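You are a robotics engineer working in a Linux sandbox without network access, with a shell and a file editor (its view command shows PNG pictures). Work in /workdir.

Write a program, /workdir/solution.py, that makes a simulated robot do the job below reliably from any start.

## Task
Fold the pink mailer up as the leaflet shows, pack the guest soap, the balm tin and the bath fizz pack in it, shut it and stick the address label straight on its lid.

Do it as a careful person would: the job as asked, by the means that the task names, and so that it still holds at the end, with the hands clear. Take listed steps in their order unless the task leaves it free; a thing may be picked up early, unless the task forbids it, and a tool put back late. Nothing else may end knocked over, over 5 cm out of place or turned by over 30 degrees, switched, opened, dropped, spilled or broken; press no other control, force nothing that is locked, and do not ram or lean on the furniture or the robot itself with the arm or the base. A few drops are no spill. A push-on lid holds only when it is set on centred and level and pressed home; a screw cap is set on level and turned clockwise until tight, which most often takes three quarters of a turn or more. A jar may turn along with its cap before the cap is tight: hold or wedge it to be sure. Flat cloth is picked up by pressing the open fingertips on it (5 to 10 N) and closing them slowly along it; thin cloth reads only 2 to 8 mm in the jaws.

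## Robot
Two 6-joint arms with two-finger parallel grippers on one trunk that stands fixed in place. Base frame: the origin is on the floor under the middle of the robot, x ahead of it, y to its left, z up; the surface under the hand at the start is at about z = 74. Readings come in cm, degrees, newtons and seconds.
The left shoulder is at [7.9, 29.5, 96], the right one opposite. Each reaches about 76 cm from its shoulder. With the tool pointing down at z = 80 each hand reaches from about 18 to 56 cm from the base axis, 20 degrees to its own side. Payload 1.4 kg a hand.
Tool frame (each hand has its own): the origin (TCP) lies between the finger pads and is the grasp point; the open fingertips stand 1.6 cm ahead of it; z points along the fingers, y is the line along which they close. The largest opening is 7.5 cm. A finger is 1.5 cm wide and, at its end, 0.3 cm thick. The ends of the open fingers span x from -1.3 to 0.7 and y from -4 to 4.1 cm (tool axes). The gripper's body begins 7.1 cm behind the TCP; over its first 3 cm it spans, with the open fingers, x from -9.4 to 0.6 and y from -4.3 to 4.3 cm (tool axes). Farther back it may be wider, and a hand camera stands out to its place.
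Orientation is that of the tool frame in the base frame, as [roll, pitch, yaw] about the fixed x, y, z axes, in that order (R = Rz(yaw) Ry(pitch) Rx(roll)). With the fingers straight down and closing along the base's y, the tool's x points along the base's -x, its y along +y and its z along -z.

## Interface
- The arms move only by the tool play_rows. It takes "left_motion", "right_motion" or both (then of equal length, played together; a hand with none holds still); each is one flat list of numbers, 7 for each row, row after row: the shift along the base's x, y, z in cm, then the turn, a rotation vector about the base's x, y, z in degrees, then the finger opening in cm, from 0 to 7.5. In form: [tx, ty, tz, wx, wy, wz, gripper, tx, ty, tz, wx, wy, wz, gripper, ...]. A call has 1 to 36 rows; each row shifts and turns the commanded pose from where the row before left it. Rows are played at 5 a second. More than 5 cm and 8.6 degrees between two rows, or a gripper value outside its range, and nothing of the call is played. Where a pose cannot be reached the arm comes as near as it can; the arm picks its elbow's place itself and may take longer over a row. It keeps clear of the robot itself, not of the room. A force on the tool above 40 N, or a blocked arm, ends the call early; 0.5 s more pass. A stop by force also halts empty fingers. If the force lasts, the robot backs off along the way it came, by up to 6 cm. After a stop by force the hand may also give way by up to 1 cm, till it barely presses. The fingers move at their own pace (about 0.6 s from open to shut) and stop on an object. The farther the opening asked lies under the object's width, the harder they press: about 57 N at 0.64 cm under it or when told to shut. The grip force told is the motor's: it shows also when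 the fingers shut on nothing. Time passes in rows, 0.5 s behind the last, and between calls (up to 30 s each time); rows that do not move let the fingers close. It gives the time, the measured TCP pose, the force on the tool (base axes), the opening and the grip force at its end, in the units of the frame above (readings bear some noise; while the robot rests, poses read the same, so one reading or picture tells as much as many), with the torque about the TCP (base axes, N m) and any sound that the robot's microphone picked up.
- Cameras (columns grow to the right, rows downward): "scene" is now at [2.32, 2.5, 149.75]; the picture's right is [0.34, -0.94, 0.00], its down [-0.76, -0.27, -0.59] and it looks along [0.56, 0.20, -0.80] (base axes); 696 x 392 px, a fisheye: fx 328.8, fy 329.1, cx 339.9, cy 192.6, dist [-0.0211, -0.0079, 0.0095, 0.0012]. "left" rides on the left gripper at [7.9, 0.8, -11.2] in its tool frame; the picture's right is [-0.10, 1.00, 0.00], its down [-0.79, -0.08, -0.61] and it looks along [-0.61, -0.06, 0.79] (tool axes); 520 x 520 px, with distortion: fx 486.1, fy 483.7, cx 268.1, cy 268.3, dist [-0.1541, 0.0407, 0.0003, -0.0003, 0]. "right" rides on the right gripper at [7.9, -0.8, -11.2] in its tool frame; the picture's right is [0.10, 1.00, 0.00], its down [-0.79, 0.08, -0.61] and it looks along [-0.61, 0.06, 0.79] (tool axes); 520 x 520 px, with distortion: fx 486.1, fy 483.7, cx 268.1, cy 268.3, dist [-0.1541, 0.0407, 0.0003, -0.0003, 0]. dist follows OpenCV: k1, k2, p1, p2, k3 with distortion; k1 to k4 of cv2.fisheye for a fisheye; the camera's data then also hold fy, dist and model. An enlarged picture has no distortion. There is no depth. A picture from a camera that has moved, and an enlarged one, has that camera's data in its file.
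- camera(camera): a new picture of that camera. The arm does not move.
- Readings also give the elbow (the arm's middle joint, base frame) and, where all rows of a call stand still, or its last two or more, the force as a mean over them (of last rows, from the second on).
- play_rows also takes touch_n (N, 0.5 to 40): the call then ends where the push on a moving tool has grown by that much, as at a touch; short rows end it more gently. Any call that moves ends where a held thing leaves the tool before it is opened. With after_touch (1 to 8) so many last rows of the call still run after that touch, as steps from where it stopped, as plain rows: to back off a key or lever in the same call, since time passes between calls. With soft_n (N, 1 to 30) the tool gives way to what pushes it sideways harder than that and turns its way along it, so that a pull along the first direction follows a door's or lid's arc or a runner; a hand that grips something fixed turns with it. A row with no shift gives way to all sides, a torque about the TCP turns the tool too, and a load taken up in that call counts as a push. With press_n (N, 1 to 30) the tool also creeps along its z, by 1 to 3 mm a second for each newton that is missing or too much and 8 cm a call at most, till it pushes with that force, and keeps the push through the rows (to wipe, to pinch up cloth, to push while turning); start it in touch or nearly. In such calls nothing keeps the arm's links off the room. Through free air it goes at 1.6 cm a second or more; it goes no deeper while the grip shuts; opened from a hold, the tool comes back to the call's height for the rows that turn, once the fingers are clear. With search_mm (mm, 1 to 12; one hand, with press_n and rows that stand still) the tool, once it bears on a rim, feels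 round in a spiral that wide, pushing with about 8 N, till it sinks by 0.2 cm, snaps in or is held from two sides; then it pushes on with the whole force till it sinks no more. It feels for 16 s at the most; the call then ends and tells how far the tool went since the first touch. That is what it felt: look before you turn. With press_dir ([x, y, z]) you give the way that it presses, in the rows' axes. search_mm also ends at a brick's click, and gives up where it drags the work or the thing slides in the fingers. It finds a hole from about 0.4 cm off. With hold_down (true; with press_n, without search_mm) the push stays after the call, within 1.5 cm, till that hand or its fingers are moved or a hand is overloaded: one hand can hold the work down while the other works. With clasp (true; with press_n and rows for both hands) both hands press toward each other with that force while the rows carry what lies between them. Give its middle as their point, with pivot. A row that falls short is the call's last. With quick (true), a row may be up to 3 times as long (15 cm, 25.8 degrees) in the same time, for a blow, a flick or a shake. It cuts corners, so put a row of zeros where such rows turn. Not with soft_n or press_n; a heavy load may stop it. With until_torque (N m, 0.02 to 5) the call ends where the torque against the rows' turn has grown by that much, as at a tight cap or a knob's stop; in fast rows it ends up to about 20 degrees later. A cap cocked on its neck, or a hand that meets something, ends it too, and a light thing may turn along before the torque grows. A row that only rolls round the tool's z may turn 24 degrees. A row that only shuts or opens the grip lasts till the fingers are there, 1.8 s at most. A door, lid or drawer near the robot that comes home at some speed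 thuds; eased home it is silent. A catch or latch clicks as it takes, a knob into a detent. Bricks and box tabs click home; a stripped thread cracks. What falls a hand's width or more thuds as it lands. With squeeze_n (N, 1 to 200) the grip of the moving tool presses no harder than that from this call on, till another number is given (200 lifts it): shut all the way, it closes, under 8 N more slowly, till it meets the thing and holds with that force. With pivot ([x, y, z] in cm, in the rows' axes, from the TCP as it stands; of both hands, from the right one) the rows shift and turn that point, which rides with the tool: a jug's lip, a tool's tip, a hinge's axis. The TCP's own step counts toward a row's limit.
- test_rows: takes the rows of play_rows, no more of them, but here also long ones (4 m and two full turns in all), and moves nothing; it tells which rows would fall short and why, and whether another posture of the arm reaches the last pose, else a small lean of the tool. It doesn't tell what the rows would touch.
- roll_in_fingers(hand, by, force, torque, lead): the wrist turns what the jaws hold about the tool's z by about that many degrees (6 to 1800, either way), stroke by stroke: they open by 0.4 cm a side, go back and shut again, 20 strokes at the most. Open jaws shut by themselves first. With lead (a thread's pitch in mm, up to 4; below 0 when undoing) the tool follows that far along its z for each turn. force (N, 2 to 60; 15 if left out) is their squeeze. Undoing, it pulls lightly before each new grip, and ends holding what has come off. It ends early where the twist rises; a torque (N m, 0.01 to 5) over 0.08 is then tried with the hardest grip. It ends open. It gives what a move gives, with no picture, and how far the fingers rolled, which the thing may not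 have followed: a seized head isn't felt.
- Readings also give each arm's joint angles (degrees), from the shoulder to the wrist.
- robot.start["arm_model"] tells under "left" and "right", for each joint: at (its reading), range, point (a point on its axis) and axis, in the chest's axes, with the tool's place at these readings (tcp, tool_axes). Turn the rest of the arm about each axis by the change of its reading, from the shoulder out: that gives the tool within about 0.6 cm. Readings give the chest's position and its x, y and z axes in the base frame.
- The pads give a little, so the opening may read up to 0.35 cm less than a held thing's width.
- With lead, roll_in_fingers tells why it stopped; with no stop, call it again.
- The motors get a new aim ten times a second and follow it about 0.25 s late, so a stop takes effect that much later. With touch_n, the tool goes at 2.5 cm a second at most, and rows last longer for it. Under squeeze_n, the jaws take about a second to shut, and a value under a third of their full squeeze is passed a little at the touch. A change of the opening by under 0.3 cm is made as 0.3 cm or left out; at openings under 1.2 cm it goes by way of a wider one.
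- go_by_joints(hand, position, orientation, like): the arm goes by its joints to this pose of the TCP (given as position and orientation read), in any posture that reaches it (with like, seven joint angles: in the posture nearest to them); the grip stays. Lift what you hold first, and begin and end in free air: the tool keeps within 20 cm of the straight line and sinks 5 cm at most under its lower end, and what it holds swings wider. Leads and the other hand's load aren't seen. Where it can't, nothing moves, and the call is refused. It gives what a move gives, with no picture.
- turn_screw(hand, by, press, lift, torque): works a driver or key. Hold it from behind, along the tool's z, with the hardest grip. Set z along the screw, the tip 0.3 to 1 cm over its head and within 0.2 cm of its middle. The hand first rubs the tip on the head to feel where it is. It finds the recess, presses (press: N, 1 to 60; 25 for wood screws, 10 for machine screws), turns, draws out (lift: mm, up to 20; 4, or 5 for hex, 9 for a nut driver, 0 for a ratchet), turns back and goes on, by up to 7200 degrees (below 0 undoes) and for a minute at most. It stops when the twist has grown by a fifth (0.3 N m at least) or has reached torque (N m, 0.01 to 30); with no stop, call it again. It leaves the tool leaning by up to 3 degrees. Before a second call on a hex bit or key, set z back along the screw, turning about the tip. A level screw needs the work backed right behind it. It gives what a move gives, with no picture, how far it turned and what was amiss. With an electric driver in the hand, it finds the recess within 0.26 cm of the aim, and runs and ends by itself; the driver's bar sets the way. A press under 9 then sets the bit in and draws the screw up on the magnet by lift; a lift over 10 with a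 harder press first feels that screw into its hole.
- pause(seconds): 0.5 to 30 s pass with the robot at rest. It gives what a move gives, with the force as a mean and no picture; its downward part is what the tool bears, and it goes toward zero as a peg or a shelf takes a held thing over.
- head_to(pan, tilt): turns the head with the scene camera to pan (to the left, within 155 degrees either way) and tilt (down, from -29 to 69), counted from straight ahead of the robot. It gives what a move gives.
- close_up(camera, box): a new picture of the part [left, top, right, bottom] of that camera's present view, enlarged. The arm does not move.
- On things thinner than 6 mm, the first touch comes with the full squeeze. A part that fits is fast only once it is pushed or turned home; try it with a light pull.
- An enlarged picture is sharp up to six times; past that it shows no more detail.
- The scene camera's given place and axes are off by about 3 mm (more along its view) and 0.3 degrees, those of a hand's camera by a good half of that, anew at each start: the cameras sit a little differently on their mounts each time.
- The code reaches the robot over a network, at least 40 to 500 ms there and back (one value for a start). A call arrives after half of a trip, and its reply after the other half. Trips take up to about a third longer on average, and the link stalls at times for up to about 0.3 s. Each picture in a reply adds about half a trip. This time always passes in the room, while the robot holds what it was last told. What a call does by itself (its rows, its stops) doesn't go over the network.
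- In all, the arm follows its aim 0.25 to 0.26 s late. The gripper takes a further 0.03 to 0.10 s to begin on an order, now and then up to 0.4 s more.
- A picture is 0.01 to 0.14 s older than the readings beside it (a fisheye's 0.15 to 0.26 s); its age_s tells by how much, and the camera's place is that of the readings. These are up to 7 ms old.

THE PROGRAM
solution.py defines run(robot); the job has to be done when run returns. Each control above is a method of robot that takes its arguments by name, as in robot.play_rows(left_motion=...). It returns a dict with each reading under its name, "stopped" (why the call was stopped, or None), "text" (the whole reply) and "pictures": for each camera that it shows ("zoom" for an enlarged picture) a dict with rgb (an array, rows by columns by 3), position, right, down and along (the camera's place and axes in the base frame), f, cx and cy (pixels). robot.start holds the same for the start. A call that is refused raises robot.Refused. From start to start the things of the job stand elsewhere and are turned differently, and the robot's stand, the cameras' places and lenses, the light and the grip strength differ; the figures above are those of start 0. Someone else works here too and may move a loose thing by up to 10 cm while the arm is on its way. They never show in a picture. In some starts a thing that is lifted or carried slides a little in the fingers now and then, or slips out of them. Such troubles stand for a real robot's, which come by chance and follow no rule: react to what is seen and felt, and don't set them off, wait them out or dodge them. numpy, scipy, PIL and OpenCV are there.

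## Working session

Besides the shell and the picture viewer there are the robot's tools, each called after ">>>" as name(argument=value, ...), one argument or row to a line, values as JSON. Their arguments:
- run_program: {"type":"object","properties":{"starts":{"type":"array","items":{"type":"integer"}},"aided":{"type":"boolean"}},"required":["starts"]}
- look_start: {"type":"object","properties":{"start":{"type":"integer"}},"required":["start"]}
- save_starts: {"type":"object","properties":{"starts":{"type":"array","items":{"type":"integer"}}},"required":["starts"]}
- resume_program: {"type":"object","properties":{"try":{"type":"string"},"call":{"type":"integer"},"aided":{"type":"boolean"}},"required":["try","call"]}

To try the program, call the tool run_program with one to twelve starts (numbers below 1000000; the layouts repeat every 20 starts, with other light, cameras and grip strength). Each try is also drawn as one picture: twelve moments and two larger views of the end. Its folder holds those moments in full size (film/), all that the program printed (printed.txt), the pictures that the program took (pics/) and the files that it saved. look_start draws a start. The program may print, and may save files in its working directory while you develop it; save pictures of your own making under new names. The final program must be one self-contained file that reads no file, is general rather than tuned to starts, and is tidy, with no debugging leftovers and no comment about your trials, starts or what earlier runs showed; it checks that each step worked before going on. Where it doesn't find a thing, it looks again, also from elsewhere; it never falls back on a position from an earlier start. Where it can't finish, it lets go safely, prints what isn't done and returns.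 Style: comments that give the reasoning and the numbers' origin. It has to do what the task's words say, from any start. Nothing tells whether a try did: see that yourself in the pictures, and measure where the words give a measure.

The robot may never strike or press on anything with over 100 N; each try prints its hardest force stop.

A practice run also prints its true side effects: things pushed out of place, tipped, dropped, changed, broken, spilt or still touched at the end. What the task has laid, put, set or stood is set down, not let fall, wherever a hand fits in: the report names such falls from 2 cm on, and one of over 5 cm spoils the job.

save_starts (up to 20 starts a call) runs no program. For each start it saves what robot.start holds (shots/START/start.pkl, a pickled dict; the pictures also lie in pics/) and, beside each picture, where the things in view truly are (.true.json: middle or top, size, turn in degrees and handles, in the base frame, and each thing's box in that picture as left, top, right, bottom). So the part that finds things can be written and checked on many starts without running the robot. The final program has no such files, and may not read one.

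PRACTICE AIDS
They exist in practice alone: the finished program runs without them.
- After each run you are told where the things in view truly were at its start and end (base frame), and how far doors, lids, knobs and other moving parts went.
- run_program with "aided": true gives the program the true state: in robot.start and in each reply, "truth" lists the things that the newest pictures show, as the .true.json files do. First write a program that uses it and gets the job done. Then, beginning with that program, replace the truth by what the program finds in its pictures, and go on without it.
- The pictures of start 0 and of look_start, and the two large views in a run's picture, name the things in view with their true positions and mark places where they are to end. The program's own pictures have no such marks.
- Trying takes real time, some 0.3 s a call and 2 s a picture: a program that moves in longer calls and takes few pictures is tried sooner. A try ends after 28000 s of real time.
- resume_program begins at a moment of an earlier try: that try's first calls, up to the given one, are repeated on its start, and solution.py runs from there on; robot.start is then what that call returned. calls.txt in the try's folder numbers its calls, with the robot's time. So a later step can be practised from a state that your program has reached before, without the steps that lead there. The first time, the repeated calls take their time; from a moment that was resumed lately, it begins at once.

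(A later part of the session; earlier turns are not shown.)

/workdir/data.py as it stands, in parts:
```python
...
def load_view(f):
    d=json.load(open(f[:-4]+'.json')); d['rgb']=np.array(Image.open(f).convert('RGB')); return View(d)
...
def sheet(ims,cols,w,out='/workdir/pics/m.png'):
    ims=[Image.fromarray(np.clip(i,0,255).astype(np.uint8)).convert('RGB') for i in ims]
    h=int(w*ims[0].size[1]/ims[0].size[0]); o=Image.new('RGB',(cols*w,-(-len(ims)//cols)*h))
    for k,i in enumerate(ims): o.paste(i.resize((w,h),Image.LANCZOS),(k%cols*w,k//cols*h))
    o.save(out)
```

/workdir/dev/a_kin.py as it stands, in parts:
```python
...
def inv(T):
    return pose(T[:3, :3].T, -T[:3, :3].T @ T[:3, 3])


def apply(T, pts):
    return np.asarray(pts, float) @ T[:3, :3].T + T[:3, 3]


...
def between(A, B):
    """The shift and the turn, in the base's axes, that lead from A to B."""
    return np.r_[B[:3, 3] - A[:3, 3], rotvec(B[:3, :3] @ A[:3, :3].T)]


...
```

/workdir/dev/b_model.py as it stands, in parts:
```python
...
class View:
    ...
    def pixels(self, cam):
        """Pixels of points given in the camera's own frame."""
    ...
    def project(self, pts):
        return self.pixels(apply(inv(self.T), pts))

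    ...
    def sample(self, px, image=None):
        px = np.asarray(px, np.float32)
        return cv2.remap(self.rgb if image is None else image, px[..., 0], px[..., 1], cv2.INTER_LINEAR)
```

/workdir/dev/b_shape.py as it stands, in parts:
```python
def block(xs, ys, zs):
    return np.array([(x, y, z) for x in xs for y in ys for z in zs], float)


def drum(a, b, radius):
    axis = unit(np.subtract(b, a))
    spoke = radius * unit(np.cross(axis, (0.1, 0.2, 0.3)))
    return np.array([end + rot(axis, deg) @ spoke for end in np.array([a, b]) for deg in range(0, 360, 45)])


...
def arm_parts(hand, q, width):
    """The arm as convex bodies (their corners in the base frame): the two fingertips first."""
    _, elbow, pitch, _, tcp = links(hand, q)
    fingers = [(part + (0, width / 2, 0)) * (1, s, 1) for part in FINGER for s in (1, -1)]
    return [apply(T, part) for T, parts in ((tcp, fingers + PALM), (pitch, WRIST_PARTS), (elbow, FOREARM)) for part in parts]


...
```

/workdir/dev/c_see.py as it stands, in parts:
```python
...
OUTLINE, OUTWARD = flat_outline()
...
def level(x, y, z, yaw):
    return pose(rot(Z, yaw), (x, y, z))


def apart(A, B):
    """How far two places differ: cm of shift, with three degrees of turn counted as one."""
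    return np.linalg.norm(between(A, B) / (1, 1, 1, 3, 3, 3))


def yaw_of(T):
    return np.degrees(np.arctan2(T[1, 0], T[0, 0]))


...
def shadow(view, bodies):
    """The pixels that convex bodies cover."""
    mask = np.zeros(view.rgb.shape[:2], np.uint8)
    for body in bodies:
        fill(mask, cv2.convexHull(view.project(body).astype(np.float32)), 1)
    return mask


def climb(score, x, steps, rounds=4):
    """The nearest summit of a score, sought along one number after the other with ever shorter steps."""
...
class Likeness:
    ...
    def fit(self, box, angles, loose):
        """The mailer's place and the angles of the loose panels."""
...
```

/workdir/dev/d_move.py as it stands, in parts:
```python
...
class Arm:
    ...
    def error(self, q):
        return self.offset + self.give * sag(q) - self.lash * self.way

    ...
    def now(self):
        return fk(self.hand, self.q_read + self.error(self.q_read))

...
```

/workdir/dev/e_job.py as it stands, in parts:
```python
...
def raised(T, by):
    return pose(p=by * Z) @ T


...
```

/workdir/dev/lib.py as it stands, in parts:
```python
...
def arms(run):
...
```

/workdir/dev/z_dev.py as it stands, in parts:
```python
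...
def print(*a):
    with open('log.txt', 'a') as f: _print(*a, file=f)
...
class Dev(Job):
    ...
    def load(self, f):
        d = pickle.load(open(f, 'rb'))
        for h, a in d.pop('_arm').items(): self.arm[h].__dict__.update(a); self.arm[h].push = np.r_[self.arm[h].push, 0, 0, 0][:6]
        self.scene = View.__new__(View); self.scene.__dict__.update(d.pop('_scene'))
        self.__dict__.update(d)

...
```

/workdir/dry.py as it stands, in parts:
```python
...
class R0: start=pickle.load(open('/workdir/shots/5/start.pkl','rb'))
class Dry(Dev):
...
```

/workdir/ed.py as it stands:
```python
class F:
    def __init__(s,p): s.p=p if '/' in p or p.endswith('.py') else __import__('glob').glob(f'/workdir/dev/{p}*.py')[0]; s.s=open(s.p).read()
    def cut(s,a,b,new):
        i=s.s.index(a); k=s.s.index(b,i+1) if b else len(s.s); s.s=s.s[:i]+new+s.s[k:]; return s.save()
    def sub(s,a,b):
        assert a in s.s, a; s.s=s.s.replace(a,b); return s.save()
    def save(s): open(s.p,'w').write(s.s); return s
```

View /workdir/pics/m.png

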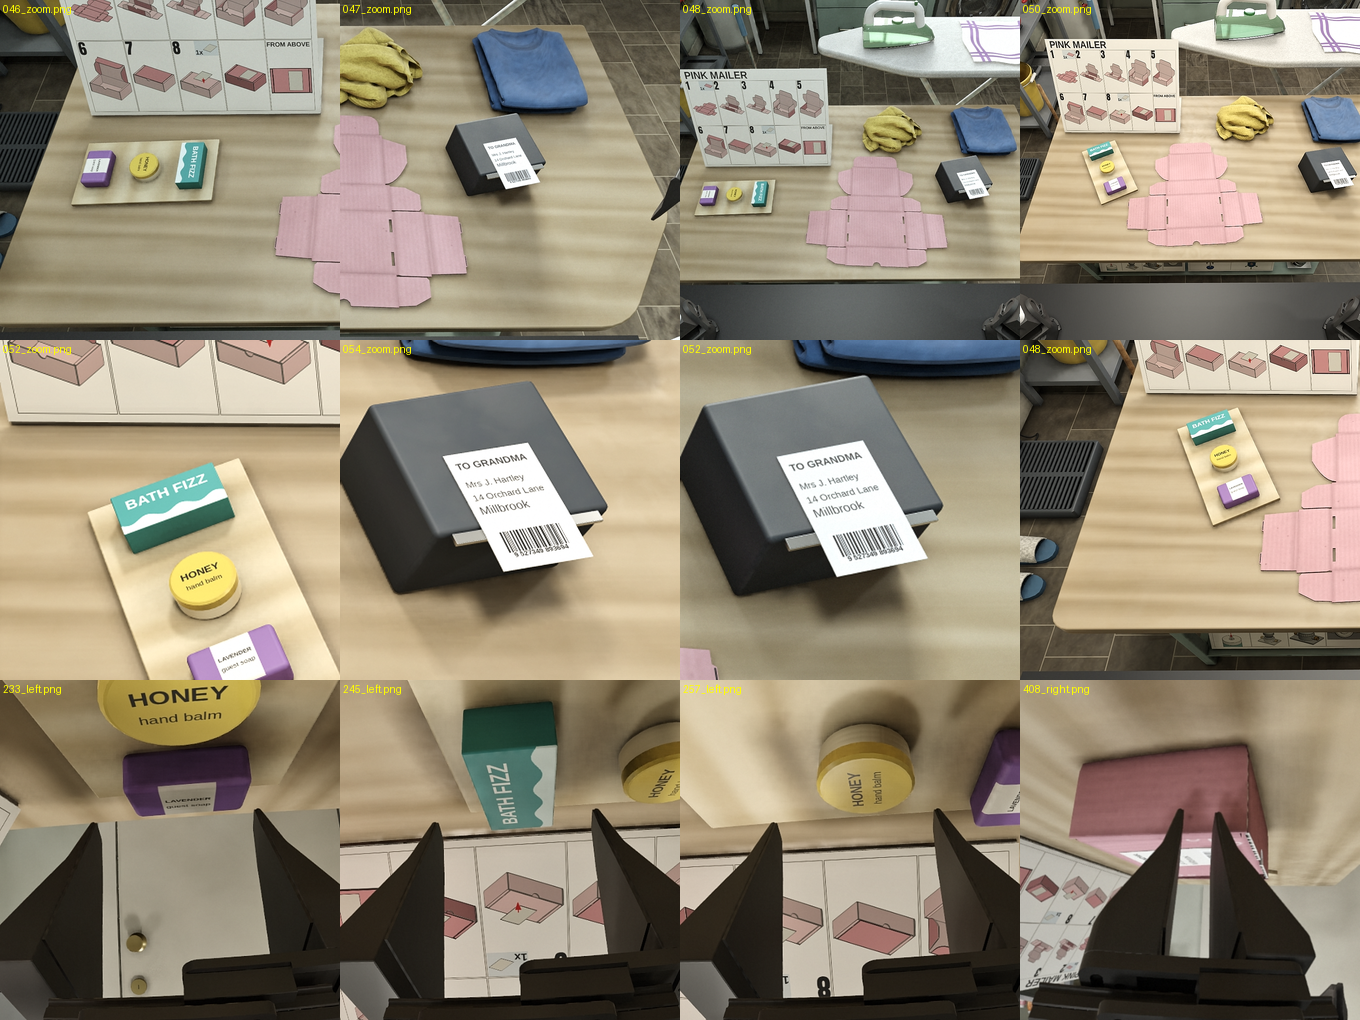

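```bash
cd /workdir && cat >> dev/c_see.py <<'E'


LABEL = "address label"
GIFTS = {"guest soap": (4.0, 6.2, 2.2), "bath fizz pack": (7.8, 3.8, 2.4), "balm tin": (4.7, 4.7, 2.1)}
BODIES = {name: block((-a / 2, a / 2), (-b / 2, b / 2), (0, c)) for name, (a, b, c) in (GIFTS | {LABEL: (9, 6, 0)}).items()}
BODIES["balm tin"] = drum((0, 0, 0), (0, 0, 2.1), 2.35, 24)
COLOURED = BODIES | {"balm tin": drum((0, 0, 1.2), (0, 0, 2.1), 2.35, 24)}
FEEDER = block((-1.8, 9.7), (-6, 6), (-7.5, 0))
BOARD = block((-11.5, 11.5), (-6, 6), (0, 0.8))


def colours(rgb, wood):
    """Masks of the colours that matter. Red and blue are taken against green, and all against the table's wood, which cancels the light's cast."""
    ratio = np.log((cv2.GaussianBlur(rgb, (0, 0), 1) + 8) / (wood + 8))
    red, blue, light = ratio[..., 0] - ratio[..., 1], ratio[..., 2] - ratio[..., 1], ratio.mean(-1)
    grey = (blue > 0.08) & (blue < 0.33) & (red < 0.01) & (red > -0.2)
    return {"guest soap": (blue > 0.33) & (red > 0) & (blue > red + 0.25),
            "bath fizz pack": (red < -0.25) & (blue < 0.28),
            "balm tin": (blue < -0.3) & (red < 0.2),
            LABEL: grey & (light > -0.25),
            "dark": (blue > 0) & (light < -0.4),
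            "clutter": (grey | (blue < -0.25)) & (light > -0.6) | (blue > 0.33) & (red < 0)}


def candidates(view, wood, name, z):
    """Middles of the patches, seen from above at height z, that have a thing's colour and about its size; the likeliest first."""
    x, y = np.meshgrid(np.arange(15, 75, 0.25), np.arange(-65, 65, 0.25), indexing="ij")
    mask = colours(view.from_above(x, y, z), wood)[name].astype(np.uint8)
    mask = cv2.morphologyEx(cv2.morphologyEx(mask, cv2.MORPH_OPEN, np.ones((3, 3))), cv2.MORPH_CLOSE, np.ones((15, 15)))
    _, _, stats, middles = cv2.connectedComponentsWithStats(mask)
    misfit = abs(np.log(stats[:, cv2.CC_STAT_AREA] / 16 / np.ptp(BODIES[name][:, :2], axis=0).prod()))
    return [level(15 + middles[k, 1] / 4, -65 + middles[k, 0] / 4, z, 0) for k in np.argsort(misfit)[:3] if misfit[k] < 1.1]


def match_thing(view, wood, name, guess, turns=(0,), rise=0.0, hiding=()):
    """The place near guess where a thing's outline covers most of its colour, and the share that it covers.
    White is part of the wrappers, so it counts a little for them. rise is the step in height: 0 where that is known."""
    masks, free = colours(view.rgb, wood), 1 - shadow(view, hiding)
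    worth = np.select([masks[name], masks[LABEL]], [1, 0.3], -1).astype(np.float32)
    worth = cv2.morphologyEx(worth, cv2.MORPH_CLOSE, np.ones((9, 9))) * free

    def place(x):
        return guess @ level(x[0], x[1], x[2] * rise, x[3])

    def covered(body, x, image):
        return image[shadow(view, [apply(place(x), body)]) > 0]

    def score(x):
        return covered(COLOURED[name], x, worth).sum() - 30 * abs(x[:3]).sum()

    x = max((climb(score, np.r_[0., 0, 0, turn], (0.5, 0.5, 1, 8), 5) for turn in turns), key=lambda found: found[1])[0]
    if name == LABEL and len(turns) > 1:
        x = max(x, x + (0, 0, 0, 180), key=lambda x: covered(FEEDER, x, masks["dark"]).sum())
    return place(x), (covered(COLOURED[name], x, worth) > 0).sum() / (covered(COLOURED[name], x, free).sum() + 100)
E
python3 - <<'E'
from ed import F
F('b_shape').sub('def drum(a, b, radius):','def drum(a, b, radius, sides=8):').sub('range(0, 360, 45)','range(0, 360, 360 // sides)')
F('b_model').sub('''    def halved(self):''','''    def from_above(self, x, y, z):
        return self.sample(self.project(np.stack([x, y, np.full_like(x, z)], -1)))

    def halved(self):''')
F('c_').sub("view.sample(view.project(np.stack([x, y, np.full_like(x, table)], -1)))","view.from_above(x, y, table)").sub("""        self.information = fit.jac.T @ fit.jac
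""","""        self.information = fit.jac.T @ fit.jac
        around = view.pixels(apply(self.blank, OUTLINE[ok] + 1.5 * OUTWARD[ok]))
        self.wood = np.median(view.sample(around[None])[0], axis=0) if self.good else None
""")
F('e_').cut('GIFTS = ','BERTHS','')
E
cat > tthing.py <<'E'
exec(open('/workdir/data.py').read())
ims=[]
def draw(v,body):
    im=v.rgb.copy(); im[cv2.morphologyEx(shadow(v,[body]),cv2.MORPH_GRADIENT,np.ones((3,3)))>0]=(255,0,0); ims.append(im)
for run in sys.argv[1:]:
    d='/workdir/runs/'+run; j=Dry(R0); j.load(d+'/ck_survey.pkl')
    recs=[r for r in map(json.loads,open(d+'/truths.jsonl'))]; rec=[r for r in recs if r[0]<=j.ncall][-4:]
    wood=np.median(j.scene.sample(j.scene.project(apply(j.box,OUTLINE+1.5*OUTWARD))[None])[0],0); out=run[4:]; t0=time.time()
    for name,(n,p,_) in zip(list(GIFTS)+[LABEL],rec):
        T=j.places[name]; h=BODIES[name][:,2].max(); c=candidates(j.scene,wood,name,T[2,3]+.7*h)
        v=load_view(d+'/pics/'+p); v.T=v.T@j.scene_mount
        if not c: out+=' | NONE'; continue
        P,share=match_thing(v,wood,name,raised(c[0],-.7*h),(0,60,120))
        out+=f' | {len(c)} {np.linalg.norm(c[0][:2,3]-T[:2,3]):.1f} {(P-T)[:2,3].round(1)} {(yaw_of(P)-yaw_of(T)+90)%(360 if name==LABEL else 180)-90:.0f} {share:.2f}'
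    print(' '.join(out.split()),f'{time.time()-t0:.0f}s')
    for name,(n,p,_) in zip(GIFTS,[r for r in recs if r[0]>j.ncall and 'left' in r[1]]):
        with open(d+'/arms.pkl','rb') as f:
            while (a:=pickle.load(f))[0]<n: j.arm['left'].__dict__.update(a[1]['left'])
        arm=j.arm['left']; v=load_view(d+'/pics/'+p); v.T=arm.now@inv(arm.read)@v.T@arm.mount; T=j.places[name]
        P,share=match_thing(v,wood*.85,name,T,rise=.3,hiding=arm_parts('left',arm.q_read+arm.error(arm.q_read),arm.width)[:4]); print('  ',name,between(T,P).round(1),round(share,2)); draw(v,apply(P,COLOURED[name]))
if ims: sheet(ims[:6],3,330)
E
python3 tthing.py 096_start0 096_start2 096_start8 096_start19 $(cd runs; ls -d 099*)
```

```text
start0 | 1 0.5 [0.4 0.7] 12 0.69 | 2 0.1 [-0.1 0.2] 1 0.97 | 1 0.5 [-0.2 0.3] 0 0.95 | 3 97.8 [-28.5 93.6] -12 0.00 1s
   guest soap [ 0.  27.8  5.6  0.   0.   1. ] 0.0
   bath fizz pack [-0.3  0.3 -0.3  0.   0.   0. ] 0.83
   balm tin [-0.5  0.4 -0.3  0.   0.   3. ] 0.67
start2 | NONE | 1 0.3 [-0.1 0.3] 0 0.96 | 1 0.5 [-0.3 0.2] -82 0.93 | 3 97.7 [-31.3 92.5] -25 0.00 1s
start8 | 1 0.3 [0.2 0.3] 8 0.71 | 1 0.3 [-0. 0.1] -0 0.97 | 1 0.4 [-0. 0.2] -89 0.95 | 3 0.1 [-0.2 -0.2] -1 1.00 1s
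start19 | 1 0.5 [0.6 0.7] 1 0.67 | 1 0.5 [-0.2 0.2] 0 0.97 | 2 47.6 [ 17.5 -44.2] 61 0.00 | 3 0.7 [ 0.4 -0.4] 0 1.00 1s
start12 | 1 0.3 [0.1 0.4] 2 0.79 | 1 0.3 [-0.1 0.1] 0 0.98 | 1 0.5 [0. 0.3] 54 0.95 | 3 0.4 [ 0. -0.3] 0 1.00 1s
start13 | NONE | 3 37.3 [-18.1 32.7] 78 0.00 | 1 0.3 [-0.1 0.1] 86 0.94 | 3 33.3 [-27.4 -19. ] 15 0.00 1s
start18 | 1 0.5 [0.5 0.4] -3 0.76 | 1 0.6 [0.3 0.3] -0 0.98 | 1 0.6 [0.2 0.3] 44 0.96 | 3 0.3 [-0.1 -0.2] 0 1.00 1s
start19 | 1 0.5 [0.8 0.8] -1 0.67 | 1 0.5 [-0.2 0.2] 2 0.97 | 2 47.6 [ 17.5 -44.3] 61 0.00 | 3 0.7 [ 0.4 -0.4] 0 1.00 1s
start3 | 1 0.8 [1.2 0.6] -9 0.74 | 1 1.1 [1.1 0.2] -2 0.98 | 1 1.1 [0.8 0.2] 30 0.95 | 3 28.0 [-22.2 -17. ] -21 0.00 1s
start5 | 1 0.5 [0.8 0.5] -2 0.72 | 1 0.4 [0.1 0.3] 0 0.98 | 1 0.6 [0. 0.2] 79 0.95 | 3 0.5 [ 0.1 -0.3] -1 1.00 1s
start7 | 1 0.5 [0.1 0.5] 0 0.81 | 1 0.2 [-0.1 0.2] 1 0.98 | 1 0.5 [-0.2 0.3] 57 0.96 | 3 0.4 [ 0.2 -0.1] -0 1.00 1s
start8 | 1 0.3 [0.2 0.3] 7 0.71 | 1 0.3 [-0.1 0.1] -1 0.97 | 1 0.5 [-0. 0.2] -89 0.95 | 3 0.1 [-0.2 -0.2] -1 1.00 1s
```

View /workdir/pics/m.png

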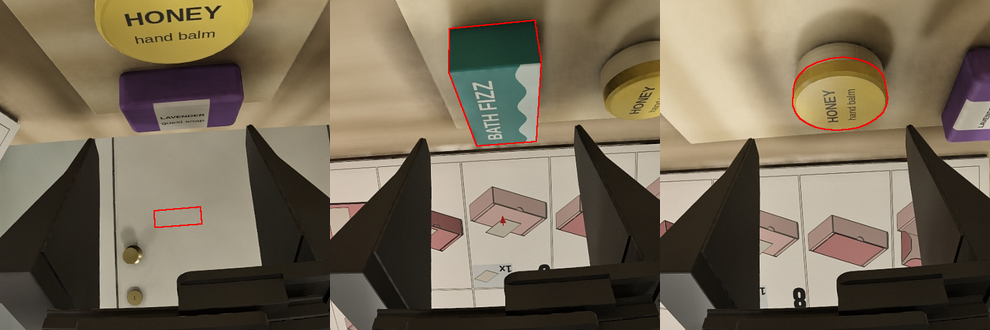

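```bash
cd /workdir && cat > /tmp/a.py <<'E'
exec(open('/workdir/data.py').read())
def rbl(c,wood):
    r=np.log((c+8)/(wood+8)); return np.array([r[0]-r[1],r[2]-r[1],r.mean()])
for run in '096_start0 096_start2 099_start13 099_start5 099_start7 099_start19'.split():
    d='/workdir/runs/'+run; j=Dry(R0); j.load(d+'/ck_survey.pkl')
    rec=[r for r in map(json.loads,open(d+'/truths.jsonl')) if r[0]<=j.ncall][-4:]
    wood=np.median(j.scene.sample(j.scene.project(apply(j.box,OUTLINE+1.5*OUTWARD))[None])[0],0); o=[]
    for name,k,pts in (('guest soap',0,[(0,2.3,2.2),(1.2,0,2.2),None]),('balm tin',2,[(1.6,0,2.1)])):
        v=load_view(d+'/pics/'+rec[k][1]); v.T=v.T@j.scene_mount; v.rgb=cv2.GaussianBlur(v.rgb,(0,0),2); T=j.places[name]
        for p in pts:
            if p is None: p=min([(0,3.1,1),(0,-3.1,1),(2,2.3,1),(-2,2.3,1)],key=lambda p:np.linalg.norm(apply(T,p)-v.T[:3,3]))
            o.append(rbl(v.sample(v.project(apply(T,[p]))[None])[0,0],wood))
    print(run[4:],*o)
v=load_view('/workdir/runs/096_start0/pics/233_left.png'); v.rgb=cv2.GaussianBlur(v.rgb,(0,0),2)
print([rbl(v.rgb[r,c],v.rgb[100,30]) for r,c in((125,280),(180,220),(190,270),(30,200),(100,170))])
v=load_view('/workdir/runs/096_start0/pics/267_zoom.png'); v.rgb=cv2.GaussianBlur(v.rgb,(0,0),2)
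print([rbl(v.rgb[r,c],v.rgb[600,100]) for r,c in((200,350),(320,350),(370,380),(500,350),(400,240))])
E
python3 /tmp/a.py | sed 's/array//g; s/, dtype=float32//g'
```

```text
start0 [ 0.17  0.53 -0.27] [-0.07  0.11  0.19] [ 0.29  0.45 -1.02] [ 0.01 -0.56 -0.14]
start2 [ 0.12  0.42 -0.12] [-0.05  0.11  0.23] [ 0.23  0.44 -0.67] [ 0.   -0.42 -0.03]
start13 [ 0.15  0.42 -0.15] [-0.06  0.11  0.22] [ 0.07  0.03 -0.41] [ 0.01 -0.44 -0.07]
start5 [ 0.14  0.46 -0.12] [-0.09  0.17  0.22] [ 0.29  0.5  -0.84] [-0.02 -0.49 -0.05]
start7 [ 0.14  0.52 -0.06] [-0.09  0.14  0.33] [ 0.27  0.5  -0.78] [-0.   -0.49 -0.  ]
start19 [ 0.14  0.5  -0.09] [-0.07  0.13  0.3 ] [ 0.28  0.5  -0.82] [ 0.   -0.5  -0.03]
[([ 0.16,  0.69, -0.69]), ([ 0.16,  0.71, -0.26]), ([-0.13,  0.21,  0.41]), ([-0.06, -0.09, -0.34]), ([-0.04,  0.01,  0.25])]
[([ 0.28,  0.12, -0.52]), ([ 0.44,  0.17, -0.91]), ([ 0.2 ,  0.19, -0.14]), ([ 0.41,  0.04, -0.98]), ([ 0.24,  0.19, -0.56])]
```

```bash
cd /workdir && python3 - <<'E'
from ed import F
F('c_').sub('(blue > 0.33) & (red > 0) & (blue > red + 0.25)','(blue > 0.29) & (red > 0.03)').sub("(blue > 0.08) & (blue < 0.33) & (red < 0.01) & (red > -0.2)","(blue - red > 0.11) & (blue > 0.04) & (blue < 0.33) & (abs(red + 0.09) < 0.11)").sub("(blue < -0.3) & (red < 0.2)","(blue < -0.27) & (red < 0.2)").sub("(red < -0.25) & (blue < 0.28)","(red < -0.25) & (blue < 0.25) & (light > -1.6)").cut("    return place(x), (covered(COLOURED",None,'''    inside, around = COLOURED[name], COLOURED[name] * (1.4, 1.4, 1)
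    spill = covered(around, x, masks[name]).sum() - covered(inside, x, masks[name]).sum()
    return place(x), (covered(inside, x, masks[name] * free).sum() - 1.5 * spill) / (covered(inside, x, free).sum() + 100)
''').sub("and the share that it covers.","and that colour's share in it, less what spills over.").sub("np.argsort(misfit)[:3]","np.argsort(misfit)[:6]")
F('/workdir/tthing.py').sub("        if not c: out","        k=np.argsort([apart(level(*T[:3,3],0),x) for x in c]); out+=f' #{k[0]}' if len(k) and k[0] else ''; c=[c[i] for i in k]\n        if not c: out")
E
python3 tthing.py 096_start0 096_start2 $(cd runs; ls -d 099*)
```

```text
start0 | 1 0.5 [-0.1 0.3] 5 0.59 | 1 0.1 [-0.1 0.2] 1 0.77 | 1 0.6 [-0.2 0.2] 7 0.95 #3 | 4 2.8 [ 0.1 -0.2] -0 0.86 1s
   guest soap [-0.8  1.2 -0.3  0.   0.  -1. ] 0.74
   bath fizz pack [-0.3  0.3 -0.3  0.   0.   0. ] 0.77
   balm tin [-0.5  0.4 -0.3  0.   0.   0. ] 0.61
start2 | 1 0.2 [-0.2 0.2] -5 0.58 | 1 0.3 [-0.1 0.3] 0 0.77 | 1 0.5 [-0.2 0.3] 87 0.94 #1 | 4 0.5 [ 0.1 -0.2] 0 0.86 1s
start12 | 1 0.2 [-0.1 0.1] 1 0.60 | 1 0.3 [-0.1 0.1] 0 0.79 | 1 0.6 [-0. 0.2] 29 0.95 | 3 0.4 [ 0. -0.3] 0 0.85 1s
start13 | 1 0.3 [-0.2 0.1] 6 0.56 #1 | 2 0.2 [-0.1 0.1] 1 0.76 | 1 0.3 [-0.2 0.1] 68 0.94 #2 | 3 0.7 [ 0.1 -0.3] -1 0.83 1s
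start18 | 1 0.4 [0. 0.2] 0 0.57 | 1 0.6 [0.3 0.3] -0 0.78 | 1 0.6 [0.1 0.2] 40 0.96 | 4 0.3 [-0.1 -0.2] 0 0.84 1s
start19 | 1 0.5 [-0.1 0.3] -1 0.61 | 1 0.5 [-0.2 0.2] 2 0.78 #1 | 2 0.5 [-0.1 0.2] 58 0.94 | 4 0.7 [ 0.4 -0.4] 0 0.84 1s
start3 | 1 0.7 [0.7 0.1] 1 0.59 | 1 1.1 [1.1 0.2] -2 0.79 | 1 1.1 [0.8 0.2] 20 0.96 #1 | 4 0.8 [-1.1 -0.3] -2 0.86 1s
start5 | 1 0.3 [0. 0.2] 2 0.59 | 1 0.4 [0.1 0.3] 0 0.78 | 1 0.6 [0. 0.2] 70 0.95 | 5 0.5 [ 0.1 -0.3] 0 0.83 0s
start7 | 1 0.3 [-0.2 0.3] 0 0.59 | 1 0.2 [-0.1 0.2] 1 0.77 | 1 0.5 [-0.2 0.3] 46 0.95 | 5 0.3 [ 0.1 -0.2] -0 0.86 1s
start8 | 1 0.2 [0.2 0.2] 0 0.60 | 1 0.3 [-0.1 0.1] -1 0.79 | 1 0.5 [-0.1 0.1] 84 0.95 | 4 0.1 [-0.2 -0.2] -0 0.86 1s
```

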